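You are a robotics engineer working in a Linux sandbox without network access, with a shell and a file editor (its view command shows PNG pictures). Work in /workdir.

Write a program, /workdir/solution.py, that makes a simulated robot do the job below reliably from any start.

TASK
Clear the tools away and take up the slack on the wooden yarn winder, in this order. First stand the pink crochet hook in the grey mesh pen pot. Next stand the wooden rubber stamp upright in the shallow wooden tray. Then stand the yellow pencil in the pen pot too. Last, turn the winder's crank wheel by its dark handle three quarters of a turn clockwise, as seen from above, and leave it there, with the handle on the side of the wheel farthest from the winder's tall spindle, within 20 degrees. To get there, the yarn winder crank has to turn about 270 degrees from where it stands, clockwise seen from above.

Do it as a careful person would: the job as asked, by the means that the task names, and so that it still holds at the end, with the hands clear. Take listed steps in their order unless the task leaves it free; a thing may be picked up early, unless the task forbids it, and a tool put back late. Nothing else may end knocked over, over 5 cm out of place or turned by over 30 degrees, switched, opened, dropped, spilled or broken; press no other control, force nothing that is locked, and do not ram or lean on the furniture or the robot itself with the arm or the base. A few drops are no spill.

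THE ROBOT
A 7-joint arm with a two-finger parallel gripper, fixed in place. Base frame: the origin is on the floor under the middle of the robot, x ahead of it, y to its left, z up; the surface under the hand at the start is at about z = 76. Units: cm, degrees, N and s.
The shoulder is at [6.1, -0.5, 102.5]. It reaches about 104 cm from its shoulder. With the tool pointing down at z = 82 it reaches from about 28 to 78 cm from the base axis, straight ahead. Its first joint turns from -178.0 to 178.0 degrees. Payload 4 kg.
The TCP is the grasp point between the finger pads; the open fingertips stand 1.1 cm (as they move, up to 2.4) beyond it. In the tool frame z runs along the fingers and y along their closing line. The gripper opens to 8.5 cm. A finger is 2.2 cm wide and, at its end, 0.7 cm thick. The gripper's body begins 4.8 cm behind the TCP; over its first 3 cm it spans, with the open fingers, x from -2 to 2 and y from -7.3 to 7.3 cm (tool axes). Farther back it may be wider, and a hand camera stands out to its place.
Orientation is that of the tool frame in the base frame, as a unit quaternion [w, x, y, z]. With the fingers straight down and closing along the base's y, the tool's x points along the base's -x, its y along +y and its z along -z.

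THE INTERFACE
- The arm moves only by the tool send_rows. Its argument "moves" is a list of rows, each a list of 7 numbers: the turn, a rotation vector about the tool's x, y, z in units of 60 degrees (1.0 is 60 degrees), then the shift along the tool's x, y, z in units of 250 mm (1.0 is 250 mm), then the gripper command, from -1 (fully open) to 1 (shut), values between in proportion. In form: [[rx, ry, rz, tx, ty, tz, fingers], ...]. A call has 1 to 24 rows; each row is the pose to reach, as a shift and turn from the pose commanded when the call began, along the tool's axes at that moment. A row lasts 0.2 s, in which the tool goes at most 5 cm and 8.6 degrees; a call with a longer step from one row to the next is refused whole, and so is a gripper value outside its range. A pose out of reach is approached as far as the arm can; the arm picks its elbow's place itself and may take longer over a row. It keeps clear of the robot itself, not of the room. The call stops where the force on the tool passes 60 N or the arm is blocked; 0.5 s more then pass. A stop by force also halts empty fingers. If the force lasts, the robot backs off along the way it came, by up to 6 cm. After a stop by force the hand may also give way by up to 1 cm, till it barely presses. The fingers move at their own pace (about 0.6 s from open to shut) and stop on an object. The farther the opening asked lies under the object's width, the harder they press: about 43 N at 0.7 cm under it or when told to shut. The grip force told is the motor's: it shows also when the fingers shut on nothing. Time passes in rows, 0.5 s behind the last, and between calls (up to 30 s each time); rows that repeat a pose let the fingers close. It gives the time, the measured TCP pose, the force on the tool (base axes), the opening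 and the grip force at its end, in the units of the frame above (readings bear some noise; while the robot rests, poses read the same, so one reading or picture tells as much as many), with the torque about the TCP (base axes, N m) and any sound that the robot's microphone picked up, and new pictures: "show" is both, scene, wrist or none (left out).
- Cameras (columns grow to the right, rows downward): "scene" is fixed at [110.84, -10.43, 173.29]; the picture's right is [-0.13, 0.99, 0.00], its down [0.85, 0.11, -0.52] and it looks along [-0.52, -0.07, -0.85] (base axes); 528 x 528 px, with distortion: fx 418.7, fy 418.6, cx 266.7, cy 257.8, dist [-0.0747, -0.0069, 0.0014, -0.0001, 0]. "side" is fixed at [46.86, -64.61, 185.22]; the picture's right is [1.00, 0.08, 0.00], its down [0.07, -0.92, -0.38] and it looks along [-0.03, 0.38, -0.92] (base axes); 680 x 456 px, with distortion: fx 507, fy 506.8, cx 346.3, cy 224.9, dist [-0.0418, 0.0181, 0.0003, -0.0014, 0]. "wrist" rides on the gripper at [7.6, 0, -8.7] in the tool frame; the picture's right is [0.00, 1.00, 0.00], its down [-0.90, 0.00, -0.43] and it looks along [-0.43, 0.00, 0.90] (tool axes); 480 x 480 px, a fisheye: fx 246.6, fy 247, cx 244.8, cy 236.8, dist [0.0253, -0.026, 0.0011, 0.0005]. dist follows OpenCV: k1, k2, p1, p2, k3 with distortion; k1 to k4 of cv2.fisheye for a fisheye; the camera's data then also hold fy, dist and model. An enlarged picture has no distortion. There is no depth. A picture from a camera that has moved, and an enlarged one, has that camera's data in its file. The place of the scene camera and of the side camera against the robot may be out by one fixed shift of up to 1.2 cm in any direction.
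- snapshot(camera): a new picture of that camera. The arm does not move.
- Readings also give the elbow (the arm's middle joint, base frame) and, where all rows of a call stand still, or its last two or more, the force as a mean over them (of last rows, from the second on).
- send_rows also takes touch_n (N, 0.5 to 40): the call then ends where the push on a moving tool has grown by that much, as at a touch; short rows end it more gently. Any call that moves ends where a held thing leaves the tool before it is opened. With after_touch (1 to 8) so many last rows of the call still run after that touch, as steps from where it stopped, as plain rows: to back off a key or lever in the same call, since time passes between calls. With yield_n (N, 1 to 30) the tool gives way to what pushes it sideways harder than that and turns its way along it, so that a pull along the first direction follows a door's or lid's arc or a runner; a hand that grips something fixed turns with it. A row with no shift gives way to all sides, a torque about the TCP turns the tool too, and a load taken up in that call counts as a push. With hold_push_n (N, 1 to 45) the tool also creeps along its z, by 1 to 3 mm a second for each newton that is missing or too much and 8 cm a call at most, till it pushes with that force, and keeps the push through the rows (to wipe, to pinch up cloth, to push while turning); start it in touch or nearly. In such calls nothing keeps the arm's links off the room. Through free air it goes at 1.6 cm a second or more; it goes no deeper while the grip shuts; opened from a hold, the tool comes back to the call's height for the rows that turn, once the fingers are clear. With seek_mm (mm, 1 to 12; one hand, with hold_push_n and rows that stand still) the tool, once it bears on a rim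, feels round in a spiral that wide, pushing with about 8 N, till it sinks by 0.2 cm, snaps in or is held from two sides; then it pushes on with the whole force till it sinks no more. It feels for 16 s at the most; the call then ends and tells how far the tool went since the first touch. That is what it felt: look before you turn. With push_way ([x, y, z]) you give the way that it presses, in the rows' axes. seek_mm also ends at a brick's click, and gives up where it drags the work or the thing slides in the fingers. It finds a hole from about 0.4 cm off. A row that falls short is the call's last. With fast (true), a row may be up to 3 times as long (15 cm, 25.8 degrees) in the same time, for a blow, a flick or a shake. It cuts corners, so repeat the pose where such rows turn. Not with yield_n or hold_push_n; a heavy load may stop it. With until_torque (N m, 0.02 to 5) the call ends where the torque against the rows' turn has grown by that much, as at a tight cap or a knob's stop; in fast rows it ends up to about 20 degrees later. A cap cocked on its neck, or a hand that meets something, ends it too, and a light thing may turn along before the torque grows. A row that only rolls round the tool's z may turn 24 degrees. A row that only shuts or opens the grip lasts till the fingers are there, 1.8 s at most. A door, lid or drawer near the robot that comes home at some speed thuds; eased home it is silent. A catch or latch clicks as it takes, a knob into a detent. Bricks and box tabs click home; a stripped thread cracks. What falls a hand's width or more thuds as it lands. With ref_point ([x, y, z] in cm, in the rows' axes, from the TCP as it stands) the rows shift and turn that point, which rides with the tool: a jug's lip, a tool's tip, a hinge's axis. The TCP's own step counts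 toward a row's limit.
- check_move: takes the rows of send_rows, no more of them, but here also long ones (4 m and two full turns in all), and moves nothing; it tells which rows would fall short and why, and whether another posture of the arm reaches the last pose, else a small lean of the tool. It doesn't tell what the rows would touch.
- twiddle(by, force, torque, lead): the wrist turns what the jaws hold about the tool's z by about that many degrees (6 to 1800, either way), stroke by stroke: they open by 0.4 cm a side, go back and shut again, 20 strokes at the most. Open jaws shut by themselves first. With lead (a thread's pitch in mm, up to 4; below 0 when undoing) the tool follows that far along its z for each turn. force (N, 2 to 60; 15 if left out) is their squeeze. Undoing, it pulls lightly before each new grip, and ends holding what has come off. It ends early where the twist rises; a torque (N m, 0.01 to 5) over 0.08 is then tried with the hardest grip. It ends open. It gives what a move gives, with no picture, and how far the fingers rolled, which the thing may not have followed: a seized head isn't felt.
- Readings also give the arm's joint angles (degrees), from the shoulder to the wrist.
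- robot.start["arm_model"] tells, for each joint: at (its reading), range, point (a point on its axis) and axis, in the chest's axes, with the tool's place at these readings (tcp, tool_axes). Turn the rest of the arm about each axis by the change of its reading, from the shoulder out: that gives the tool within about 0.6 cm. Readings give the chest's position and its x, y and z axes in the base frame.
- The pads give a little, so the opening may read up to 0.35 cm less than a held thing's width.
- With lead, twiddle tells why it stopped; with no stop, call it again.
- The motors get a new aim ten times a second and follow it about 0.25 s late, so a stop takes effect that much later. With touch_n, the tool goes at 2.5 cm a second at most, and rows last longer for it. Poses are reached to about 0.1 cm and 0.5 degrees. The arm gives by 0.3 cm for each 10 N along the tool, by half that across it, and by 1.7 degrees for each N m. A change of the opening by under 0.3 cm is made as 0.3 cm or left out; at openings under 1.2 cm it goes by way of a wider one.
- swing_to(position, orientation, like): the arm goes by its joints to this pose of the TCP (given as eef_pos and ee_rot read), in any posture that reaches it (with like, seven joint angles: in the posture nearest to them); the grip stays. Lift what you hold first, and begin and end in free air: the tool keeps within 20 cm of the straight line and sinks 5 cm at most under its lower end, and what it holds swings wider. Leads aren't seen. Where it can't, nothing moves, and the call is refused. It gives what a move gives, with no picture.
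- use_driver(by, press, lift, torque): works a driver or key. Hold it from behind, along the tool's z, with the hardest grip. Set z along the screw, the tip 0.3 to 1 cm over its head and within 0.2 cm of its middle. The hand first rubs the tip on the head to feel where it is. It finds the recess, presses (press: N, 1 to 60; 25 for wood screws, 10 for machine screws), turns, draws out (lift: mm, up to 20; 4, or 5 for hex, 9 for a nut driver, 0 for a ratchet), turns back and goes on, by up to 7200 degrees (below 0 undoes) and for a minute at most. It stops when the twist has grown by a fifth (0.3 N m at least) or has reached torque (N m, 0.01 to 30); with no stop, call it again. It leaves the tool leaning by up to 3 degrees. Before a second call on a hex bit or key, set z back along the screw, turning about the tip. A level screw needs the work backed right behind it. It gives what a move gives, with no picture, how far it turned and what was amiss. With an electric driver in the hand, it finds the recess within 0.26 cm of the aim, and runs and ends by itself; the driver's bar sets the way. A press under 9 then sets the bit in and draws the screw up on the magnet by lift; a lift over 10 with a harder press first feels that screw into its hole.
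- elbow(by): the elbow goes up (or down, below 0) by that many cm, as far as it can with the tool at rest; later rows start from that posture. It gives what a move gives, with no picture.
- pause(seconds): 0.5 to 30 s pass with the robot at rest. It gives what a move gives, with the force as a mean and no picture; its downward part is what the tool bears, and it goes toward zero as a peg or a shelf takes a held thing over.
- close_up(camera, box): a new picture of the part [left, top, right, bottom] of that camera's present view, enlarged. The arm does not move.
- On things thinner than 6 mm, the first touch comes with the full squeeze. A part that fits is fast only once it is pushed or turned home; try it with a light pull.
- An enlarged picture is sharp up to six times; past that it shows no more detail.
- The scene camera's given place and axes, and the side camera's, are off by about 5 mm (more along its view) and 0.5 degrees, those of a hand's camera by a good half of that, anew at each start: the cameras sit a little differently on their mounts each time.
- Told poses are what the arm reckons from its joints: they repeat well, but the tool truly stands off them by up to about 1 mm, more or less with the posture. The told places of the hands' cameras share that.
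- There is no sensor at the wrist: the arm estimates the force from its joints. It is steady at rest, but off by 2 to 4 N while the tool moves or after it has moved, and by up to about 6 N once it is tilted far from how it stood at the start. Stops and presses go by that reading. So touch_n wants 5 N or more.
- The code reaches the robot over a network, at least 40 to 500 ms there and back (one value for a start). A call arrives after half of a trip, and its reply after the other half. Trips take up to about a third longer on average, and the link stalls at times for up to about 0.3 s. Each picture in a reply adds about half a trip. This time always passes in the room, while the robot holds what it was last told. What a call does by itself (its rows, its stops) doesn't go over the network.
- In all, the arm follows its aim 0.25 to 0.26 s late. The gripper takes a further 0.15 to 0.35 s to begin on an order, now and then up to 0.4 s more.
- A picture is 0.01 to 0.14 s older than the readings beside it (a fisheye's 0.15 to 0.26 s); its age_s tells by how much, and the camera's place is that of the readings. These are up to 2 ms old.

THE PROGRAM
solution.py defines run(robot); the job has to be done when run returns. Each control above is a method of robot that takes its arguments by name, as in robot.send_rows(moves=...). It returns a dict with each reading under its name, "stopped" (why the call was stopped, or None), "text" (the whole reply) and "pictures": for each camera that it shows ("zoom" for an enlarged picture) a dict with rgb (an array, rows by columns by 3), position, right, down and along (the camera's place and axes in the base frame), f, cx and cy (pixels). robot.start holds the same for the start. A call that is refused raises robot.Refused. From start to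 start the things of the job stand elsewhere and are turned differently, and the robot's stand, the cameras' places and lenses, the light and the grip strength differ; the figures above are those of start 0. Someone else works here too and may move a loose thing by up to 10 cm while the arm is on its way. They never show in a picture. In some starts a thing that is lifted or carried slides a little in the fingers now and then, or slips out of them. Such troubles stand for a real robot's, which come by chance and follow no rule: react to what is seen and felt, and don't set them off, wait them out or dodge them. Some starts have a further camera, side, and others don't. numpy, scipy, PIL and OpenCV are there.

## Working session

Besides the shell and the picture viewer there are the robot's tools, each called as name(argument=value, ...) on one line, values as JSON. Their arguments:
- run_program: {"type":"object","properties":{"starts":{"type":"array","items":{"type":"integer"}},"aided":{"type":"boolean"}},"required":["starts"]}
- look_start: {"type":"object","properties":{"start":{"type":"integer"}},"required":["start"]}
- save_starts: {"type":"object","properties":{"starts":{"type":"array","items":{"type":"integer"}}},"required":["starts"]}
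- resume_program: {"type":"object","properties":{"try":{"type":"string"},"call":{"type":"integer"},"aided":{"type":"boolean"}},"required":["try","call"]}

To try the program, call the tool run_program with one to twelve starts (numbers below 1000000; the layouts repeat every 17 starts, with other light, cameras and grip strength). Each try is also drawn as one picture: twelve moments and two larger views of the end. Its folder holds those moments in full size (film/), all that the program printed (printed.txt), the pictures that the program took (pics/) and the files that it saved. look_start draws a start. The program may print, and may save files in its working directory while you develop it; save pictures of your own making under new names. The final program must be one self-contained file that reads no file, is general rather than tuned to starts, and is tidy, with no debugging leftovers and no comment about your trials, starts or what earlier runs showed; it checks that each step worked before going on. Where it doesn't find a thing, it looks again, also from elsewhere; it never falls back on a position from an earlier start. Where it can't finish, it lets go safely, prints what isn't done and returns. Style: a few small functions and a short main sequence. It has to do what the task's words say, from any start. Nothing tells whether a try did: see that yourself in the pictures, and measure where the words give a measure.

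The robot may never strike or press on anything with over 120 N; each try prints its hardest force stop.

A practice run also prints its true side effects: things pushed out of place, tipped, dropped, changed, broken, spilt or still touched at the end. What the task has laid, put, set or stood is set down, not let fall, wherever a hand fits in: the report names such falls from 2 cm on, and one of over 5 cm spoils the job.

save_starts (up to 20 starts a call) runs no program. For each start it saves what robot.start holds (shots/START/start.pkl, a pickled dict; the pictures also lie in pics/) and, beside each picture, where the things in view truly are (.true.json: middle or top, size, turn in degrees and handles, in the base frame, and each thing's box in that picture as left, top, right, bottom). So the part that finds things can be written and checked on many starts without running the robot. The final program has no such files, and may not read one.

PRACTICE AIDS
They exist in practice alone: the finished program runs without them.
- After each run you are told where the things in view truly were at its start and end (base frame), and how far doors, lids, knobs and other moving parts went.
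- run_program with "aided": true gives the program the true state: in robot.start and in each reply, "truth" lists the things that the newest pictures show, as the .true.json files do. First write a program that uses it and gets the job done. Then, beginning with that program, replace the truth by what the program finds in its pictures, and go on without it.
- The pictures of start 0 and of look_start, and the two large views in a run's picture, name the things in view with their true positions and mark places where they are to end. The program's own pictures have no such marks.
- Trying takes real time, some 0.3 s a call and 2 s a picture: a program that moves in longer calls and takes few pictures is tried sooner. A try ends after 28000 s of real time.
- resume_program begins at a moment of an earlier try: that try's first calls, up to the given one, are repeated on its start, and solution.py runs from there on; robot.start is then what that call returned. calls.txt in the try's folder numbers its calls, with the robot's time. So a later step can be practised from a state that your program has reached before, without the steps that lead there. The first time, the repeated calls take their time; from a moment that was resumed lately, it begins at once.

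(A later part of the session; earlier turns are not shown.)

```bash
cd /workdir; cat dev/debug.py; cat dev/build.sh; cat dev/summ.py; cat dev/runpics.py; ls runs
```

```text
# ---- development logging
_run = run
def run(robot):
    import time, json
    log = open('log.txt', 'w')
    state = {'last': {}, 'n': 0, 'bench': None}
    def say(*a):
        print(*a, file=log, flush=True)
    np.set_printoptions(precision=2, suppress=True, linewidth=200)
    class Spy:
        start, Refused = robot.start, robot.Refused
        def __getattr__(self, name):
            def call(**k):
                state['n'] += 1
                try:
                    r = getattr(robot, name)(**k)
                except robot.Refused as e:
                    say(state['n'], name, 'REFUSED', e); raise
                if name in ('send_rows', 'swing_to'):
                    say(state['n'], name[:5], r['t'], r['eef_pos'], 'F', r['ft_force'], 'w', r['grip_width'], r['gripper_force'], 'q', [round(x) for x in r['joint angles']], (r['stopped'] or '')[:160], r.get('sound', '') or '')
                    extra = [l for l in r['text'].split('\n') if l.split(':')[0] not in ('t','eef_pos','ee_rot','ft_force','mean force','torque','grip_width','gripper_force','joint angles','elbow','chest position','chest axes') and not l.startswith(('joints allow','stopped'))]
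                    if extra: say('      TEXT', extra)
                else:
                    say(state['n'], name, k.get('camera'))
                for t in r.get('truth') or []:
                    key = t['name'] + ('_top' if 'top' in t else '')
                    c = np.array(t.get('centre', t.get('top')))
                    old = state['last'].get(key); b = state['bench']
                    state['last'][key] = t
                    if b and b.load and b.load.thing.name == key:
                        P = shift(*r['eef_pos']) if 'eef_pos' in r else None
                        if P is None: P = b.arm.pose
                        else: P[:3, :3] = Rotation.from_quat(r['ee_rot'], scalar_first=True).as_matrix()
                        say('      inhand', key, P[:3, :3].T @ (c - P[:3, 3]) - b.load.held[:3, 3], t['tilt'], t['foot_top_z'])
                    elif old and key in ('crochet hook', 'pencil', 'rubber stamp', 'pot_top', 'wooden tray_top') and np.abs(np.array(old.get('centre', old.get('top'))) - c).max() > .25:
                        say('      MOVED', key, old.get('centre', old.get('top')), '->', c, t.get('yaw'), t.get('tilt'))
                    elif old and key == 'yarn winder crank' and old['now'] != t['now']:
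                        say('      crank', t['now'])
                if r.get('pictures') and r.get('truth'):
                    json.dump(list(state['last'].values()), open(f"truth_{state['n']:03d}.json", 'w'))
                return r
            return call
    for t in robot.start.get('truth') or []:
        state['last'][t['name'] + ('_top' if 'top' in t else '')] = t
    def spy(owner, name, show):
        old = getattr(owner, name) if owner else globals()[name]
        def new(*a, **k):
            t0 = time.process_time(); r = old(*a, **k); s = show(r, *a, **k)
            if s: say('    ', name, s, f'({time.process_time()-t0:.1f}s)')
            return r
        setattr(owner, name, new) if owner else globals().__setitem__(name, new)
    def err(thing, pose):
        key = {'pen pot': 'pot_top', 'tray': 'wooden tray_top', 'yarn winder': 'yarn winder crank'}.get(thing.name, thing.name)
        t = state['last'].get(key)
        return '[0 0]' if not t else pose[:2, 3] - np.array(t.get('pivot', t.get('centre', t.get('top'))))[:2]
    def show_search(r, picture, thing, *a, **k):
        if r[1] is None: return thing.name + ' none'
        return f"{thing.name} {r[0]:.2f} {r[1][:3,3]} yaw {azimuth(r[1][:3,0]):.0f} up {r[1][2,2]:.1f} err {err(thing, r[1])}"
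    def hp(P): return f"{P[:3,3]} head {wrap(azimuth(P[:3,1])+90-azimuth(P[:3,3])):.0f} lean {np.degrees(np.arcsin(P[2,0])):.0f} roll {np.degrees(np.arcsin(P[2,1])):.0f}"
    def show_again(r, b, thing):
        pose = b.places[thing]
        score, seen = state['refined']
        return f"{thing.name} {score:.2f} moved {np.linalg.norm((seen - pose)[:3, 3]):.1f} err {err(thing, seen)}"
    if not globals().get('_spied'):
        globals()['_spied'] = True
        spy(None, 'search', show_search)
        spy(View, 'refine', lambda r, *a: state.update(refined=r))
        spy(None, 'find_handle', lambda r, *a: f'{r[0]:.2f} {r[1]:.1f}')
        spy(None, 'find_standing', lambda r, p, s, *a: f'{s.name} {len(p)} {r[0]:.2f} {r[1][:3,3]} err {err(s, r[1])}')
        spy(Bench, 'let_go', lambda r, b, *a: state.update(bench=b))
        spy(Bench, 'match_again', show_again)
        spy(Bench, 'plan', lambda r, *a: f'{hp(r[0].pose)} w {r[0].width} cost {r[0].cost:.2f} q {r[1].round()} -> {hp(r[2].pose)} cost {r[2].cost:.2f} q {r[3].round()}')
        spy(Bench, 'put', lambda r, b, P, *a: 'set_down ' + hp(P))
    _print = print
    globals()['print'] = lambda *a, **k: (_print(*a, **k), 'file' in k or _print('     note', *a, file=log, flush=True))
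    try:
        _run(Spy())
    finally:
        del globals()['print']
#!/bin/bash
cd /workdir; cat dev/base.py dev/see.py dev/job.py > dev/final.py
if [ "$1" = final ]; then cp dev/final.py solution.py; else cat dev/final.py dev/debug.py > solution.py; fi
python3 -c "import solution"
import sys,re,glob,numpy as np
# compact view of a run's log: grips, slides, moves, stops, checks
for pat in sys.argv[1:]:
  for d in sorted(glob.glob(f'runs/{pat}*')):
    print('==',d); last=None; n=''; prevw=None; out=[]
    for l in open(d+'/log.txt'):
        l=l.rstrip()
        m=re.match(r'(\d+) (\w+) ([\d.]+) \[(.*?)\] F \[(.*?)\] w ([\d.-]+) ([\d.-]+) q \[.*?\] ?(.*)',l)
        if m:
            n=m[1]; z=float(m[4].split(',')[2]); w=float(m[6]); f=float(m[7]); F=np.linalg.norm(eval(m[5]))
            if prevw is not None and (f>3 or prevf>3) and (abs(w-prevw)>.12 or abs(f-prevf)>3) and f>3: out.append(f'{n}:grip {w} {f}N')
            if F>12: out.append(f'{n}:F{F:.0f}')
            if m[8].strip() and 'changed by as much' not in m[8]: out.append(f'{n}:STOP z{z:.1f} {m[8][:70]}')
            prevw,prevf=w,f; continue
        if 'inhand' in l:
            v=np.array([float(x) for x in re.search(r'\[(.*?)\]',l)[1].split()]); rest=l.split(']',1)[1]
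            if last is None or np.abs(v-last).max()>.3: out.append(f'{n}:hand{v.round(1)}{rest}'); last=v
        elif 'MOVED' in l: out.append(f'{n}:'+re.sub(r'\s+',' ',l.strip()))
        elif 'TEXT' in l or 'REFUSED' in l: out.append(f'{n}:'+l.strip()[:150])
        elif 'set_down' in l: last=None; out.append('DOWN\n')
        elif l.strip().startswith(('in_pot','in_tray','note')): out.append(l.strip().split('(')[0])
        elif 'crank ' in l and 'search' not in l: out.append(l.strip())
        elif 'search' in l:
            m=re.search(r'search (.*?) ([\d.]+) \[.*err \[(.*?)\]',l)
            if not m: out.append(f'{n}:'+l.strip()[:30])
            elif n and (float(m[2])<.5 or np.hypot(*map(float,m[3].split()))>1.1): out.append(f'{n}:see {m[1]} {m[2]} err[{m[3]}]')
    print(' '.join(out))
import glob,json,re,numpy as np
from cam import load
def pics(run):
    """[(call, picture, truth dict)] of an aided run"""
    d=glob.glob(f'/workdir/runs/{run}')[0]
    P=sorted(f for f in glob.glob(d+'/pics/*.png') if not f.split('/')[-1].startswith('000'))
    T=sorted(glob.glob(d+'/truth_*.json'))
    out=[]
    for p,t in zip(P,T):
        tr={x['name']+('_top' if 'top' in x else ''):x for x in json.load(open(t))}
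        out.append((int(t[-8:-5]),p,tr))
    return out
003_start14
003_start9
004_start9
005_start9
006_start9
007_start9
008_start0
008_start2
008_start4
008_start9
```

run_program(starts=[9,0], aided=true)

```text
start 9: the program ran to its end; ended at 295 s after 115 calls; force stops 0; side effects: none; picture: runs/009_start9/film.png
truly, at the start (base frame, cm): crochet hook middle [39.8, 9.1, 76.3], turned -164.0 degrees; pot top [60.6, 35.4, 76.4], turned -154.0 degrees; rubber stamp middle [61.0, 20.5, 79.8], turned 163.0 degrees; wooden tray top [50.5, 64.5, 76.3], turned -153.0 degrees; pencil middle [42.4, -6.0, 76.4], turned 134.0 degrees; yarn winder crank middle [82.1, -5.5, 79.4], turned to 0.0 degrees (shut 0.0, open 360.0); pen pot middle [60.6, 35.4, 80.9], turned -154.0 degrees; wooden tray middle [50.5, 64.5, 77.5], turned -153.0 degrees
truly, at the end (base frame, cm): crochet hook middle [60.8, 38.1, 83.6], turned -96.0 degrees; pot top [60.6, 35.4, 76.4], turned -154.0 degrees; rubber stamp middle [50.5, 64.7, 80.2], turned -121.0 degrees; wooden tray top [50.5, 64.5, 76.3], turned -153.0 degrees; pencil middle [61.4, 34.1, 83.5], turned 136.0 degrees; yarn winder crank middle [82.5, -6.0, 79.4], turned to 267.6 degrees (shut 0.0, open 360.0); yarn winder spindle middle [82.5, 6.5, 83.0], turned to 802.8 degrees (shut 0.0, open 360.0); loose yarn middle [77.0, 15.9, 79.4]; ink pad middle [66.5, -5.0, 76.8], turned -90.0 degrees; index card middle [62.5, 9.5, 76.1], turned -87.0 degrees; box lid middle [96.5, 17.5, 83.1], turned -86.0 degrees; gift box middle [96.5, 17.5, 80.1], turned -86.0 degrees; pen pot middle [60.6, 35.4, 80.9], turned -154.0 degrees; desk lamp middle [109.5, 9.4, 98.8], turned -165.0 degrees; desk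 lamp switch middle [106.9, 1.2, 78.2], slid to -0.0 (shut 0.0, open 0.2); kitchen scale tare button middle [98.9, 29.5, 77.9], slid to -0.0 (shut 0.0, open 0.2)
truly, parts that move: yarn winder crank turns from 0 (shut) to 360 (open) degrees: 0 at the start, 0 to 267.6 on the way, 267.6 at the end; yarn winder spindle turns from 0 (shut) to 360 (open) degrees: 0 at the start, 0 to 802.8 on the way, 802.8 at the end; cream second upper arch turns from 0 (shut) to 180 (open) degrees: 168 at the start, 168 to 168 on the way, 168 at the end; cream second lower arch turns from 0 (shut) to 180 (open) degrees: 168 at the start, 168 to 168 on the way, 168 at the end; kitchen scale tare button slides from 0 (shut) to 2 (open) mm: -0 at the start, -0 to -0 on the way, -0 at the end; desk lamp switch slides from 0 (shut) to 2 (open) mm: -0 at the start, -0 to -0 on the way, -0 at the end
Done.

start 0: the program ran to its end; ended at 382 s after 155 calls; force stops 0; side effects: none; picture: runs/009_start0/film.png
truly, at the start (base frame, cm): crochet hook middle [51.1, -4.5, 76.3], turned 159.0 degrees; pot top [75.1, -30.9, 76.4], turned -29.0 degrees; rubber stamp middle [31.9, -55.9, 79.8], turned 20.0 degrees; wooden tray top [85.3, -9.9, 76.3], turned 156.0 degrees; pencil middle [59.2, -22.4, 76.4], turned -152.0 degrees; yarn winder crank middle [29.5, -47.1, 79.4], turned to 0.0 degrees (shut 0.0, open 360.0); index card middle [44.5, -27.5, 76.1], turned -177.0 degrees; pen pot middle [75.1, -30.9, 80.9], turned -29.0 degrees; loose yarn middle [57.9, -40.7, 77.3]; ink pad middle [30.0, -31.5, 76.8], turned -180.0 degrees; wooden tray middle [85.3, -9.9, 77.5], turned 156.0 degrees; yarn winder spindle middle [41.5, -47.5, 83.0], turned to 0.0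 degrees (shut 0.0, open 360.0)
truly, at the end (base frame, cm): crochet hook middle [76.1, -32.6, 83.2], turned 112.0 degrees; pot top [75.0, -30.9, 76.4], turned -29.0 degrees; rubber stamp middle [85.4, -9.9, 80.2], turned 66.0 degrees; wooden tray top [85.3, -9.9, 76.3], turned 156.0 degrees; pencil middle [76.6, -30.8, 83.6], turned 3.0 degrees; yarn winder crank middle [29.1, -47.5, 79.4], turned to 267.7 degrees (shut 0.0, open 360.0); yarn winder spindle middle [41.5, -47.5, 83.0], turned to 803.0 degrees (shut 0.0, open 360.0); loose yarn middle [50.9, -41.9, 79.4]; ink pad middle [30.0, -31.5, 76.8], turned -180.0 degrees; index card middle [44.5, -27.5, 76.1], turned -177.0 degrees; box lid middle [52.5, -61.5, 83.1], turned -176.0 degrees; gift box middle [52.5, -61.5, 80.1], turned -176.0 degrees; desk lamp middle [44.4, -74.5, 98.8], turned 105.0 degrees; desk lamp switch middle [36.3, -71.9, 78.2], slid to -0.0 (shut 0.0, open 0.2); kitchen scale tare button middle [64.5, -63.9, 77.9], slid to -0.0 (shut 0.0, open 0.2)
truly, parts that move: yarn winder crank turns from 0 (shut) to 360 (open) degrees: 0 at the start, 0 to 267.7 on the way, 267.7 at the end; yarn winder spindle turns from 0 (shut) to 360 (open) degrees: 0 at the start, 0 to 803 on the way, 803 at the end; kitchen scale tare button slides from 0 (shut) to 2 (open) mm: -0 at the start, -0 to -0 on the way, -0 at the end; cream second upper arch turns from 0 (shut) to 180 (open) degrees: 168 at the start, 168 to 168 on the way, 168 at the end; cream second lower arch turns from 0 (shut) to 180 (open) degrees: 168 at the start, 168 to 168 on the way, 168 at the end; desk lamp switch slides from 0 (shut) to 2 (open) mm: -0 at the start, -0 to -0 on the way, -0 at the end
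the fingers did not close on the pencil
the pencil slipped out
Done.
```

```bash
cd /workdir; python3 dev/summ.py 009; grep -E "match_again|find_standing|plan" runs/009_start0/log.txt runs/009_start9/log.txt | cut -d: -f2- | cut -c1-220
```

```text
== runs/009_start0
12:grip 0.6 40.8N 14:hand[0.1 0.  0.2] 75 [87.1, 102.0] 19:MOVED crochet hook [75.7, -31.7, 83.6] -> [ 76.1 -32.6 83.2] 112.0 65 DOWN
 35:grip 2.84 42.6N 36:hand[-0.1  0.  -0.2] 3 [79.3, 87.2] DOWN
 55:MOVED pencil [59.2, -22.4, 76.4] -> [ 64.6 -20.3 76.4] -151.0 0 56:MOVED pencil [64.6, -20.3, 76.4] -> [ 66. -19.8 76.4] -151.0 0 58:grip 0.0 34.7N note the fingers did not close on the pencil 73:grip 0.76 43.2N 75:grip 0.0 34.2N 75:STOP z83.3 stopped in row 4: the held thing left the tool; the commanded pose is  75:hand[-1.7 -0.1  4.3] 18 [75.9, 76.9] note the pencil slipped out 88:grip 0.68 42.2N 90:hand[ 0.3 -0.1  0.1] 38 [79.1, 89.5] 96:MOVED pencil [75.9, -29.2, 84.6] -> [ 76.6 -30.8 83.6] 3.0 60 DOWN
 99:TEXT ['out of reach, approached as far as the arm can: row 4 (row 4: joint 4 at its end (1 is at the shoulder); short by 1.0 cm and 8.0 degrees)'] 110:grip 1.84 17.4N crank 2.2 crank 73.6 crank 73.7 120:grip 1.84 17.2N crank 72.3 121:grip 1.88 21.9N crank 156.6 crank 156.5 130:grip 1.88 16.7N crank 154.1 131:grip 1.93 20.8N crank 199.2 crank 199.3 140:grip 1.84 17.4N crank 199.2 141:grip 1.93 21.0N crank 255.6 crank 255.8 150:grip 1.93 17.2N crank 256.2 crank 267.5 crank 267.7 note Done.
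== runs/009_start9
13:grip 0.59 24.7N 15:hand[-0.5 -0.1  0.6] 79 [87.2, 102.2] 20:MOVED crochet hook [60.5, 37.1, 83.8] -> [60.8 38. 83.6] -96.0 72 DOWN
 37:grip 2.76 26.8N 38:hand[ 0.3 -0.   0.2] 1 [80.5, 88.1] DOWN
 47:see rubber stamp 0.47 err[-0.29 -0.24] 59:grip 0.78 27.3N 61:hand[-0.8  0.1 -0.3] 70 [89.7, 106.2] 66:MOVED pencil [60.6, 33.4, 84.5] -> [61.4 34.1 83.5] 136.0 58 DOWN
 80:grip 1.92 16.3N crank 3.2 crank 77.6 crank 78.2 90:grip 1.92 16.1N crank 76.2 crank 161.7 crank 161.6 100:grip 1.92 16.1N crank 159.8 crank 255.4 crank 255.5 110:grip 1.92 16.5N crank 255.2 crank 267.5 crank 267.6 note Done.
     find_standing crochet hook 1 0.01 [ 74.72 -27.53  84.06] err [ 23.62 -23.03] (0.8s)
     plan [56.04 -6.04 78.64] head 166 lean 25 roll 0 w 0.75 cost 0.00 q [-24.  56. -36.  56.  19.  99. 154.] -> [ 75.41 -31.14  88.98] head 132 lean -45 roll 0 cost 0.00 q [-10.  50.  -0.  53.  45.  60. 103.] (0.7s)
     match_again crochet hook 0.79 moved 0.4 err [ 0.09 -0.15] (0.2s)
     match_again crochet hook 0.73 moved 0.2 err [ 0.29 -0.19] (0.2s)
     match_again pen pot 0.85 moved 0.3 err [-0.14  0.04] (0.2s)
     match_again pen pot 0.60 moved 0.3 err [-0.15  0.05] (0.6s)
     find_standing crochet hook 1 0.81 [ 76.88 -32.61  83.61] err [ 0.78 -0.01] (0.9s)
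     find_standing crochet hook 2 0.79 [ 76.69 -32.27  83.33] err [0.59 0.33] (1.9s)
     match_again yarn winder 0.66 moved 2.1 err [0.15 0.31] (0.2s)
     plan [ 31.72 -55.55  82.93] head 30 lean 30 roll 0 w 2.8 cost 0.15 q [-60.  34.  25.  89. -51.  49.  79.] -> [84.97 -9.82 83.23] head 23 lean 30 roll 0 cost 0.00 q [-13.  55.  -0.  43. -17.  56.  35.] (0.7s)
     match_again rubber stamp 0.79 moved 0.2 err [0.07 0.24] (0.2s)
     match_again tray 0.48 moved 0.4 err [-0.19  0.02] (0.1s)
     match_again tray 0.45 moved 0.4 err [-0.24  0.01] (0.2s)
     match_again yarn winder -0.01 moved 2.9 err [ 2.15 -1.79] (0.3s)
     find_standing pencil 1 0.00 [ 73.54 -31.12  83.6 ] err [14.34 -8.72] (0.9s)
     plan [ 53.89 -25.31  78.64] head 54 lean 25 roll 0 w 0.75 cost 0.00 q [-41.  33.  -0.  94. -32.  48.  90.] -> [ 75.96 -29.14  91.02] head -139 lean -45 roll -0 cost 0.12 q [ -37.   47.   -0.   55.  -44.   58. -106.]
     match_again pencil 0.69 moved 0.2 err [-0.26  0.02] (0.2s)
     find_standing pencil 1 0.00 [ 72.29 -31.94  84.99] err [  6.29 -12.14] (0.9s)
     plan [ 60.42 -22.76  78.64] head 49 lean 25 roll 0 w 0.75 cost 0.02 q [-34.  37.  -0.  86. -30.  49.  81.] -> [ 75.93 -29.18  91.02] head -139 lean -45 roll -0 cost 0.12 q [ -37.   47.   -0.   55.  -44.   58. -106.]
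     match_again pencil 0.74 moved 0.2 err [-0.46 -0.08] (0.2s)
     match_again pencil 0.67 moved 0.3 err [-0.56 -0.22] (0.1s)
     find_standing pencil 1 0.00 [ 73.29 -30.95  83.77] err [  8.09 -11.15] (1.0s)
     plan [ 59.29 -22.34  78.64] head 45 lean 25 roll 0 w 0.75 cost 0.00 q [-19.  37.  24.  90. -48.  53.  91.] -> [ 75.98 -29.17  91.02] head -139 lean -45 roll -0 cost 0.12 q [ -37.   47.   -0.   55.  -44.   58. -106.]
     match_again pencil 0.72 moved 0.1 err [-0.56 -0.06] (0.2s)
     match_again pencil 0.59 moved 0.2 err [-0.19 -0.02] (0.1s)
     match_again pen pot 0.74 moved 0.4 err [-0.08 -0.2 ] (0.2s)
     match_again pen pot 0.64 moved 0.5 err [-0.13 -0.19] (0.4s)
     find_standing pencil 1 0.77 [ 78.26 -30.63  85.1 ] err [1.66 0.17] (0.9s)
     find_standing pencil 2 0.74 [ 77.24 -30.37  83.97] err [0.64 0.43] (2.1s)
     find_standing crochet hook 1 0.00 [57.16 34.43 84.11] err [17.36 25.33] (0.9s)
     plan [44.31 10.66 78.64] head -177 lean 25 roll 0 w 0.75 cost 0.00 q [  39.   45.   43.   84.  -22.   87. -157.] -> [60.32 35.82 88.98] head -121 lean -45 roll 0 cost 0.00 q [ 14.  40.  -0.  72. -49.  64. -83.] (0.9
     match_again crochet hook 0.78 moved 0.5 err [0.25 0.08] (0.1s)
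     match_again crochet hook 0.65 moved 0.5 err [0.32 0.08] (0.1s)
     match_again pen pot 0.86 moved 0.4 err [0.   0.31] (0.2s)
     match_again pen pot 0.72 moved 0.3 err [ 0.05 -0.07] (0.7s)
     find_standing crochet hook 1 0.80 [60.83 38.07 83.77] err [0.03 0.07] (0.8s)
     find_standing crochet hook 2 0.78 [60.54 38.1  83.76] err [-0.26  0.1 ] (1.9s)
     match_again yarn winder 0.70 moved 1.5 err [-0.04  0.02] (0.2s)
     plan [60.45 20.86 82.93] head -69 lean 30 roll 0 w 2.8 cost 0.15 q [  36.   39.   -0.   76.   33.   67. -100.] -> [49.86 64.27 83.23] head -26 lean 30 roll 0 cost 0.00 q [ 62.  54.  -0.  46.  21.  57. -45.] (0.5s)
     match_again rubber stamp 0.82 moved 0.2 err [-0.06  0.  ] (0.2s)
     match_again tray 0.40 moved 0.3 err [-0.03 -0.21] (0.2s)
     match_again tray 0.36 moved 0.2 err [-0.44 -0.04] (0.2s)
     match_again yarn winder -0.00 moved 27.8 err [-13.07  24.56] (0.5s)
     find_standing pencil 1 0.00 [62.96 33.85 84.8 ] err [20.56 39.85] (0.9s)
     plan [45.93 -9.7  78.64] head 146 lean 25 roll 0 w 0.75 cost 0.09 q [-45.  45. -43.  84.  13.  81. 136.] -> [60.21 33.63 91.02] head 101 lean -45 roll 0 cost 0.12 q [63. 55. 35. 44. 17. 87. 88.] (1.5s)
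     match_again pencil 0.91 moved 0.2 err [-0.57  0.44] (0.2s)
     match_again pencil 0.63 moved 0.4 err [-0.48  0.32] (0.2s)
     match_again pen pot 0.81 moved 0.4 err [ 0.07 -0.35] (0.2s)
     match_again pen pot 0.73 moved 0.2 err [-0.11 -0.14] (0.5s)
     find_standing pencil 1 0.66 [61.36 33.88 83.7 ] err [-0.04 -0.22] (1.1s)
     find_standing pencil 2 0.63 [61.44 33.87 83.75] err [ 0.04 -0.23] (2.3s)
```

View /workdir/runs/009_start0/film.png

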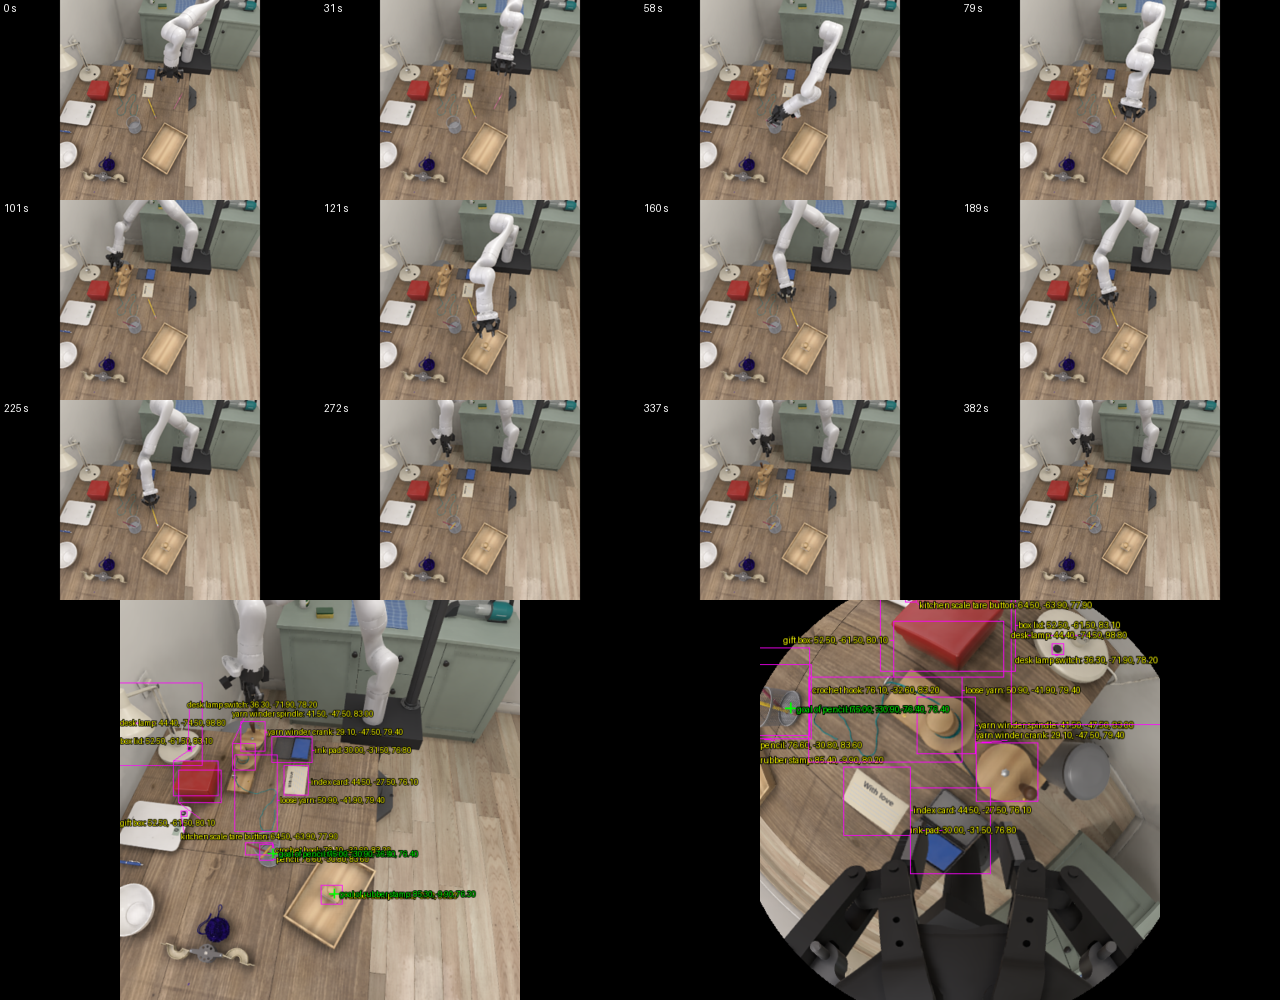

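run_program(starts=[2,4,14,1,3,5], aided=true)

```text
start 2: the program ran to its end; ended at 325 s after 135 calls; force stops 0; side effects: none; picture: runs/010_start2/film.png
truly, at the start (base frame, cm): crochet hook middle [34.0, -27.7, 76.3], turned 144.0 degrees; pot top [84.9, -37.3, 76.4], turned 5.0 degrees; rubber stamp middle [51.1, -47.6, 79.8], turned -21.0 degrees; wooden tray top [89.5, -19.4, 76.3], turned -169.0 degrees; pencil middle [55.8, -21.2, 76.4], turned -81.0 degrees; yarn winder crank middle [34.5, -57.1, 79.4], turned to 0.0 degrees (shut 0.0, open 360.0); index card middle [49.5, -37.5, 76.1], turned -177.0 degrees; ink pad middle [35.0, -41.5, 76.8], turned 180.0 degrees; loose yarn middle [62.9, -50.7, 77.3]; yarn winder spindle middle [46.5, -57.5, 83.0], turned to 0.0 degrees (shut 0.0, open 360.0); pen pot middle [84.9, -37.3, 80.9], turned 5.0 degrees
truly, at the end (base frame, cm): crochet hook middle [86.2, -39.4, 83.5], turned 117.0 degrees; pot top [84.7, -37.3, 76.4], turned 5.0 degrees; rubber stamp middle [90.0, -19.3, 80.2], turned 103.0 degrees; wooden tray top [89.5, -19.4, 76.3], turned -169.0 degrees; pencil middle [86.1, -38.1, 83.4], turned 153.0 degrees; yarn winder crank middle [34.0, -57.5, 79.4], turned to 266.3 degrees (shut 0.0, open 360.0); yarn winder spindle middle [46.5, -57.5, 83.0], turned to 798.8 degrees (shut 0.0, open 360.0); loose yarn middle [55.9, -51.9, 79.4]; ink pad middle [35.0, -41.5, 76.8], turned 180.0 degrees; index card middle [49.5, -37.5, 76.1], turned -177.0 degrees; box lid middle [57.5, -71.5, 83.1], turned -176.0 degrees; gift box middle [57.5, -71.5, 80.1], turned -176.0 degrees; desk lamp middle [49.4, -84.5, 98.8], turned 105.0 degrees; desk lamp switch middle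 [41.2, -81.9, 78.2], slid to -0.0 (shut 0.0, open 0.2); kitchen scale tare button middle [69.5, -73.9, 77.9], slid to -0.0 (shut 0.0, open 0.2)
truly, parts that move: yarn winder crank turns from 0 (shut) to 360 (open) degrees: 0 at the start, 0 to 266.3 on the way, 266.3 at the end; yarn winder spindle turns from 0 (shut) to 360 (open) degrees: 0 at the start, 0 to 798.8 on the way, 798.8 at the end; cream second upper arch turns from 0 (shut) to 180 (open) degrees: 168 at the start, 168 to 168 on the way, 168 at the end; cream second lower arch turns from 0 (shut) to 180 (open) degrees: 168 at the start, 168 to 168 on the way, 168 at the end; kitchen scale tare button slides from 0 (shut) to 2 (open) mm: -0 at the start, -0 to -0 on the way, -0 at the end; desk lamp switch slides from 0 (shut) to 2 (open) mm: -0 at the start, -0 to -0 on the way, -0 at the end
the pencil slipped out
row 1 steps farther than a row can; nothing moved
Done.

start 4: the program ran to its end; ended at 321 s after 116 calls; force stops 0; side effects: none; picture: runs/010_start4/film.png
truly, at the start (base frame, cm): crochet hook middle [27.6, 35.9, 76.3], turned 117.0 degrees; pot top [35.2, 52.9, 76.4], turned 177.0 degrees; rubber stamp middle [80.5, 23.9, 79.8], turned -44.0 degrees; wooden tray top [40.0, 78.6, 76.3], turned -145.0 degrees; pencil middle [37.4, 22.0, 76.4], turned 4.0 degrees; yarn winder crank middle [72.1, 14.5, 79.4], turned to 0.0 degrees (shut 0.0, open 360.0); ink pad middle [56.5, 15.0, 76.8], turned -90.0 degrees
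truly, at the end (base frame, cm): crochet hook middle [34.7, 53.7, 82.7], turned 116.0 degrees; pot top [35.2, 52.8, 76.4], turned 176.0 degrees; rubber stamp middle [40.4, 78.6, 80.2], turned -19.0 degrees; wooden tray top [40.0, 78.6, 76.3], turned -145.0 degrees; pencil middle [35.3, 54.7, 83.7], turned 124.0 degrees; yarn winder crank middle [72.6, 14.1, 79.4], turned to 262.7 degrees (shut 0.0, open 360.0); yarn winder spindle middle [72.5, 26.5, 83.0], turned to 788.2 degrees (shut 0.0, open 360.0); loose yarn middle [66.9, 36.0, 79.3]; ink pad middle [56.5, 15.0, 76.8], turned -90.0 degrees; index card middle [52.5, 29.5, 76.1], turned -87.0 degrees; box lid middle [86.5, 37.5, 83.1], turned -86.0 degrees; gift box middle [86.5, 37.5, 80.1], turned -86.0 degrees; desk lamp middle [99.5, 29.4, 98.8], turned -165.0 degrees; desk lamp switch middle [96.9, 21.2, 78.2], slid to -0.0 (shut 0.0, open 0.2); kitchen scale tare button middle [88.9, 49.5, 77.9], slid to -0.0 (shut 0.0, open 0.2)
truly, parts that move: yarn winder crank turns from 0 (shut) to 360 (open) degrees: 0 at the start, 0 to 262.8 on the way, 262.7 at the end; yarn winder spindle turns from 0 (shut) to 360 (open) degrees: 0 at the start, 0 to 788.3 on the way, 788.2 at the end; cream second upper arch turns from 0 (shut) to 180 (open) degrees: 168 at the start, 168 to 168 on the way, 168 at the end; cream second lower arch turns from 0 (shut) to 180 (open) degrees: 168 at the start, 168 to 168 on the way, 168 at the end; desk lamp switch slides from 0 (shut) to 2 (open) mm: -0 at the start, -0 to -0 on the way, -0 at the end; kitchen scale tare button slides from 0 (shut) to 2 (open) mm: -0 at the start, -0 to -0 on the way, -0 at the end
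Done.

start 14: the program ran to its end; ended at 278 s after 124 calls; force stops 0; side effects: stamp is still touched; picture: runs/010_start14/film.png
truly, at the start (base frame, cm): crochet hook middle [50.4, -10.6, 76.3], turned -48.0 degrees; pot top [75.6, -10.8, 76.4], turned -89.0 degrees; rubber stamp middle [66.7, -40.1, 77.4], turned -19.0 degrees; wooden tray top [83.5, 22.3, 76.3], turned -2.0 degrees; pencil middle [37.6, -20.8, 76.4], turned -73.0 degrees; yarn winder crank middle [61.2, -54.8, 79.4], turned to 0.0 degrees (shut 0.0, open 360.0); pen pot middle [75.6, -10.8, 80.9], turned -89.0 degrees; index card middle [58.0, -30.4, 76.1], turned -132.0 degrees; loose yarn middle [76.8, -30.2, 77.3]; ink pad middle [50.5, -43.5, 76.8], turned -135.0 degrees; yarn winder spindle middle [70.0, -46.7, 83.0], turned to 0.0 degrees (shut 0.0, open 360.0)
truly, at the end (base frame, cm): crochet hook middle [76.7, -12.2, 83.1], turned 111.0 degrees; pot top [75.5, -10.6, 76.4], turned -89.0 degrees; rubber stamp middle [83.0, 15.3, 85.9], turned 37.0 degrees; wooden tray top [83.5, 22.3, 76.3], turned -2.0 degrees; pencil middle [37.6, -20.8, 76.4], turned -73.0 degrees; yarn winder crank middle [61.2, -54.8, 79.4], turned to 0.0 degrees (shut 0.0, open 360.0); wooden tray middle [83.5, 22.3, 77.5], turned -2.0 degrees; cream second upper arch middle [106.0, 8.6, 78.1], turned to 168.0 degrees (shut 0.0, open 180.0); cream second lower arch middle [106.0, 8.6, 77.2], turned to 168.0 degrees (shut 0.0, open 180.0); pen pot middle [75.5, -10.6, 80.9], turned -89.0 degrees; pompom middle [106.5, -0.8, 78.6]; pompom hanging loop middle [104.2, -5.4, 76.5]; pompom maker half middle [112.1, 3.0, 78.5], turned -44.0 degrees; pompom maker middle [112.1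, 3.0, 76.8], turned -44.0 degrees; short pompom tie middle [109.5, -4.3, 76.3]; long pompom tie middle [109.8, -4.6, 76.5]
truly, parts that move: yarn winder crank turns from 0 (shut) to 360 (open) degrees: 0 at the start, 0 to 0 on the way, 0 at the end; yarn winder spindle turns from 0 (shut) to 360 (open) degrees: 0 at the start, 0 to 0 on the way, 0 at the end; cream second upper arch turns from 0 (shut) to 180 (open) degrees: 168 at the start, 168 to 168 on the way, 168 at the end; cream second lower arch turns from 0 (shut) to 180 (open) degrees: 168 at the start, 168 to 168 on the way, 168 at the end; kitchen scale tare button slides from 0 (shut) to 2 (open) mm: -0 at the start, -0 to -0 on the way, -0 at the end; desk lamp switch slides from 0 (shut) to 2 (open) mm: -0 at the start, -0 to -0 on the way, -0 at the end
the crochet hook is not where it was
the pen pot is not where it was
the pen pot is not where it was
the tray is not where it was
row 1 steps farther than a row can; nothing moved
the arm fell short
the arm fell short
the arm fell short
the arm fell short
the arm fell short
the arm fell short
the arm fell short
Not done: stand the stamp in the tray; stand the pencil in the pen pot; turn the crank

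start 1: the program ran to its end; ended at 293 s after 114 calls; force stops 0; side effects: none; picture: runs/010_start1/film.png
truly, at the start (base frame, cm): crochet hook middle [34.5, 32.7, 76.3], turned 59.0 degrees; pot top [57.7, 58.7, 76.4], turned -17.0 degrees; rubber stamp middle [54.1, 37.5, 79.8], turned 172.0 degrees; wooden tray top [37.1, 70.7, 76.3], turned -57.0 degrees; pencil middle [45.6, 14.6, 76.4], turned -55.0 degrees; yarn winder crank middle [77.1, 9.5, 79.4], turned to 0.0 degrees (shut 0.0, open 360.0); index card middle [57.5, 24.5, 76.1], turned -87.0 degrees; ink pad middle [61.5, 10.0, 76.8], turned -90.0 degrees; yarn winder spindle middle [77.5, 21.5, 83.0], turned to 0.0 degrees (shut 0.0, open 360.0); loose yarn middle [70.7, 37.9, 77.3]
truly, at the end (base frame, cm): crochet hook middle [57.8, 59.5, 82.8], turned 90.0 degrees; pot top [57.6, 58.4, 76.4], turned -17.0 degrees; rubber stamp middle [37.1, 70.5, 80.2], turned -131.0 degrees; wooden tray top [37.1, 70.7, 76.3], turned -57.0 degrees; pencil middle [56.8, 60.0, 83.6], turned 89.0 degrees; yarn winder crank middle [77.5, 9.1, 79.4], turned to 264.4 degrees (shut 0.0, open 360.0); yarn winder spindle middle [77.5, 21.5, 83.0], turned to 793.3 degrees (shut 0.0, open 360.0); loose yarn middle [71.9, 30.9, 79.3]; ink pad middle [61.5, 10.0, 76.8], turned -90.0 degrees; index card middle [57.5, 24.5, 76.1], turned -87.0 degrees; box lid middle [91.5, 32.5, 83.1], turned -86.0 degrees; gift box middle [91.5, 32.5, 80.1], turned -86.0 degrees; desk lamp middle [104.5, 24.4, 98.8], turned -165.0 degrees; desk lamp switch middle [101.9, 16.2, 78.2], slid to -0.0 (shut 0.0, open 0.2); kitchen scale tare button middle [93.9, 44.5, 77.9], slid to -0.0 (shut 0.0, open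 0.2)
truly, parts that move: yarn winder crank turns from 0 (shut) to 360 (open) degrees: 0 at the start, -3.5 to 264.4 on the way, 264.4 at the end; yarn winder spindle turns from 0 (shut) to 360 (open) degrees: 0 at the start, -10.6 to 793.3 on the way, 793.3 at the end; cream second upper arch turns from 0 (shut) to 180 (open) degrees: 168 at the start, 168 to 168 on the way, 168 at the end; cream second lower arch turns from 0 (shut) to 180 (open) degrees: 168 at the start, 168 to 168 on the way, 168 at the end; kitchen scale tare button slides from 0 (shut) to 2 (open) mm: -0 at the start, -0 to -0 on the way, -0 at the end; desk lamp switch slides from 0 (shut) to 2 (open) mm: -0 at the start, -0 to -0 on the way, -0 at the end
Done.

start 3: the program ran to its end; ended at 240 s after 104 calls; force stops 0; side effects: none; picture: runs/010_start3/film.png
truly, at the start (base frame, cm): crochet hook middle [4.1, -37.2, 76.3], turned -115.0 degrees; pot top [33.8, -42.3, 76.4], turned 51.0 degrees; rubber stamp middle [36.1, -73.7, 79.8], turned -121.0 degrees; wooden tray top [61.5, -47.3, 76.3], turned 170.0 degrees; pencil middle [20.7, -35.7, 76.4], turned -54.0 degrees; yarn winder crank middle [4.5, -72.1, 79.4], turned to 0.0 degrees (shut 0.0, open 360.0); index card middle [19.5, -52.5, 76.1], turned -177.0 degrees; ink pad middle [5.0, -56.5, 76.8], turned 180.0 degrees; pen pot middle [33.8, -42.3, 80.9], turned 51.0 degrees; yarn winder spindle middle [16.5, -72.5, 83.0], turned to 0.0 degrees (shut 0.0, open 360.0); loose yarn middle [32.9, -65.7, 77.3]
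truly, at the end (base frame, cm): crochet hook middle [33.2, -43.0, 82.7], turned -130.0 degrees; pot top [33.8, -42.2, 76.4], turned 51.0 degrees; rubber stamp middle [61.8, -47.6, 80.2], turned -25.0 degrees; wooden tray top [61.5, -47.3, 76.3], turned 170.0 degrees; pencil middle [33.5, -43.9, 83.6], turned 50.0 degrees; yarn winder crank middle [4.0, -72.5, 79.4], turned to 264.0 degrees (shut 0.0, open 360.0); yarn winder spindle middle [16.5, -72.5, 83.0], turned to 792.1 degrees (shut 0.0, open 360.0); loose yarn middle [25.9, -66.9, 79.3]; ink pad middle [5.0, -56.5, 76.8], turned 180.0 degrees; index card middle [19.5, -52.5, 76.1], turned -177.0 degrees; box lid middle [27.5, -86.5, 83.1], turned -176.0 degrees; gift box middle [27.5, -86.5, 80.1], turned -176.0 degrees; desk lamp middle [19.4, -99.5, 98.8], turned 105.0 degrees; desk lamp switch middle [11.2, -96.9, 78.2], slid to -0.0 (shut 0.0, open 0.2); pen pot middle [33.8, -42.2, 80.9], turned 51.0 degrees; kitchen scale tare button middle [39.5, -88.9, 77.9], slid to -0.0 (shut 0.0, open 0.2)
truly, parts that move: yarn winder crank turns from 0 (shut) to 360 (open) degrees: 0 at the start, -0.3 to 264 on the way, 264 at the end; yarn winder spindle turns from 0 (shut) to 360 (open) degrees: 0 at the start, -0.9 to 792.1 on the way, 792.1 at the end; cream second upper arch turns from 0 (shut) to 180 (open) degrees: 168 at the start, 168 to 168 on the way, 168 at the end; cream second lower arch turns from 0 (shut) to 180 (open) degrees: 168 at the start, 168 to 168 on the way, 168 at the end; kitchen scale tare button slides from 0 (shut) to 2 (open) mm: -0 at the start, -0 to -0 on the way, -0 at the end; desk lamp switch slides from 0 (shut) to 2 (open) mm: -0 at the start, -0 to -0 on the way, -0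 at the end
Done.

start 5: the program ran to its end; ended at 251 s after 102 calls; force stops 0; side effects: none; picture: runs/010_start5/film.png
truly, at the start (base frame, cm): crochet hook middle [43.6, 30.7, 76.3], turned 10.0 degrees; pot top [61.3, 34.7, 76.4], turned -11.0 degrees; rubber stamp middle [69.9, 24.5, 80.0], turned -145.0 degrees; wooden tray top [46.8, 64.9, 76.3], turned 50.0 degrees; pencil middle [40.0, 17.2, 76.4], turned -42.0 degrees; yarn winder crank middle [82.1, 4.5, 79.4], turned to 0.0 degrees (shut 0.0, open 360.0); pen pot middle [61.3, 34.7, 80.9], turned -11.0 degrees; index card middle [62.5, 19.5, 76.1], turned -87.0 degrees; ink pad middle [66.5, 5.0, 76.8], turned -90.0 degrees; loose yarn middle [75.7, 32.9, 77.3]; yarn winder spindle middle [82.5, 16.5, 83.0], turned to 0.0 degrees (shut 0.0, open 360.0)
truly, at the end (base frame, cm): crochet hook middle [61.4, 35.4, 82.6], turned -97.0 degrees; pot top [61.1, 34.6, 76.4], turned -12.0 degrees; rubber stamp middle [44.5, 62.3, 80.2], turned -128.0 degrees; wooden tray top [46.8, 64.9, 76.3], turned 50.0 degrees; pencil middle [62.6, 33.6, 83.7], turned 1.0 degrees; yarn winder crank middle [82.5, 4.1, 79.4], turned to 263.8 degrees (shut 0.0, open 360.0); yarn winder spindle middle [82.5, 16.5, 83.0], turned to 791.3 degrees (shut 0.0, open 360.0); ink pad middle [66.5, 5.0, 76.8], turned -90.0 degrees; loose yarn middle [76.9, 25.9, 79.3]; index card middle [62.5, 19.5, 76.1], turned -87.0 degrees; pen pot middle [61.1, 34.6, 80.9], turned -12.0 degrees; box lid middle [96.5, 27.5, 83.1], turned -86.0 degrees; gift box middle [96.5, 27.5, 80.1], turned -86.0 degrees; desk lamp middle [109.5, 19.4, 98.8], turned -165.0 degrees; desk lamp switch middle [106.9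, 11.2, 78.2], slid to -0.0 (shut 0.0, open 0.2)
truly, parts that move: yarn winder crank turns from 0 (shut) to 360 (open) degrees: 0 at the start, -3.5 to 263.8 on the way, 263.8 at the end; yarn winder spindle turns from 0 (shut) to 360 (open) degrees: 0 at the start, -10.6 to 791.3 on the way, 791.3 at the end; kitchen scale tare button slides from 0 (shut) to 2 (open) mm: -0 at the start, -0 to -0 on the way, -0 at the end; cream second upper arch turns from 0 (shut) to 180 (open) degrees: 168 at the start, 168 to 168 on the way, 168 at the end; cream second lower arch turns from 0 (shut) to 180 (open) degrees: 168 at the start, 168 to 168 on the way, 168 at the end; desk lamp switch slides from 0 (shut) to 2 (open) mm: -0 at the start, -0 to -0 on the way, -0 at the end
Done.
```

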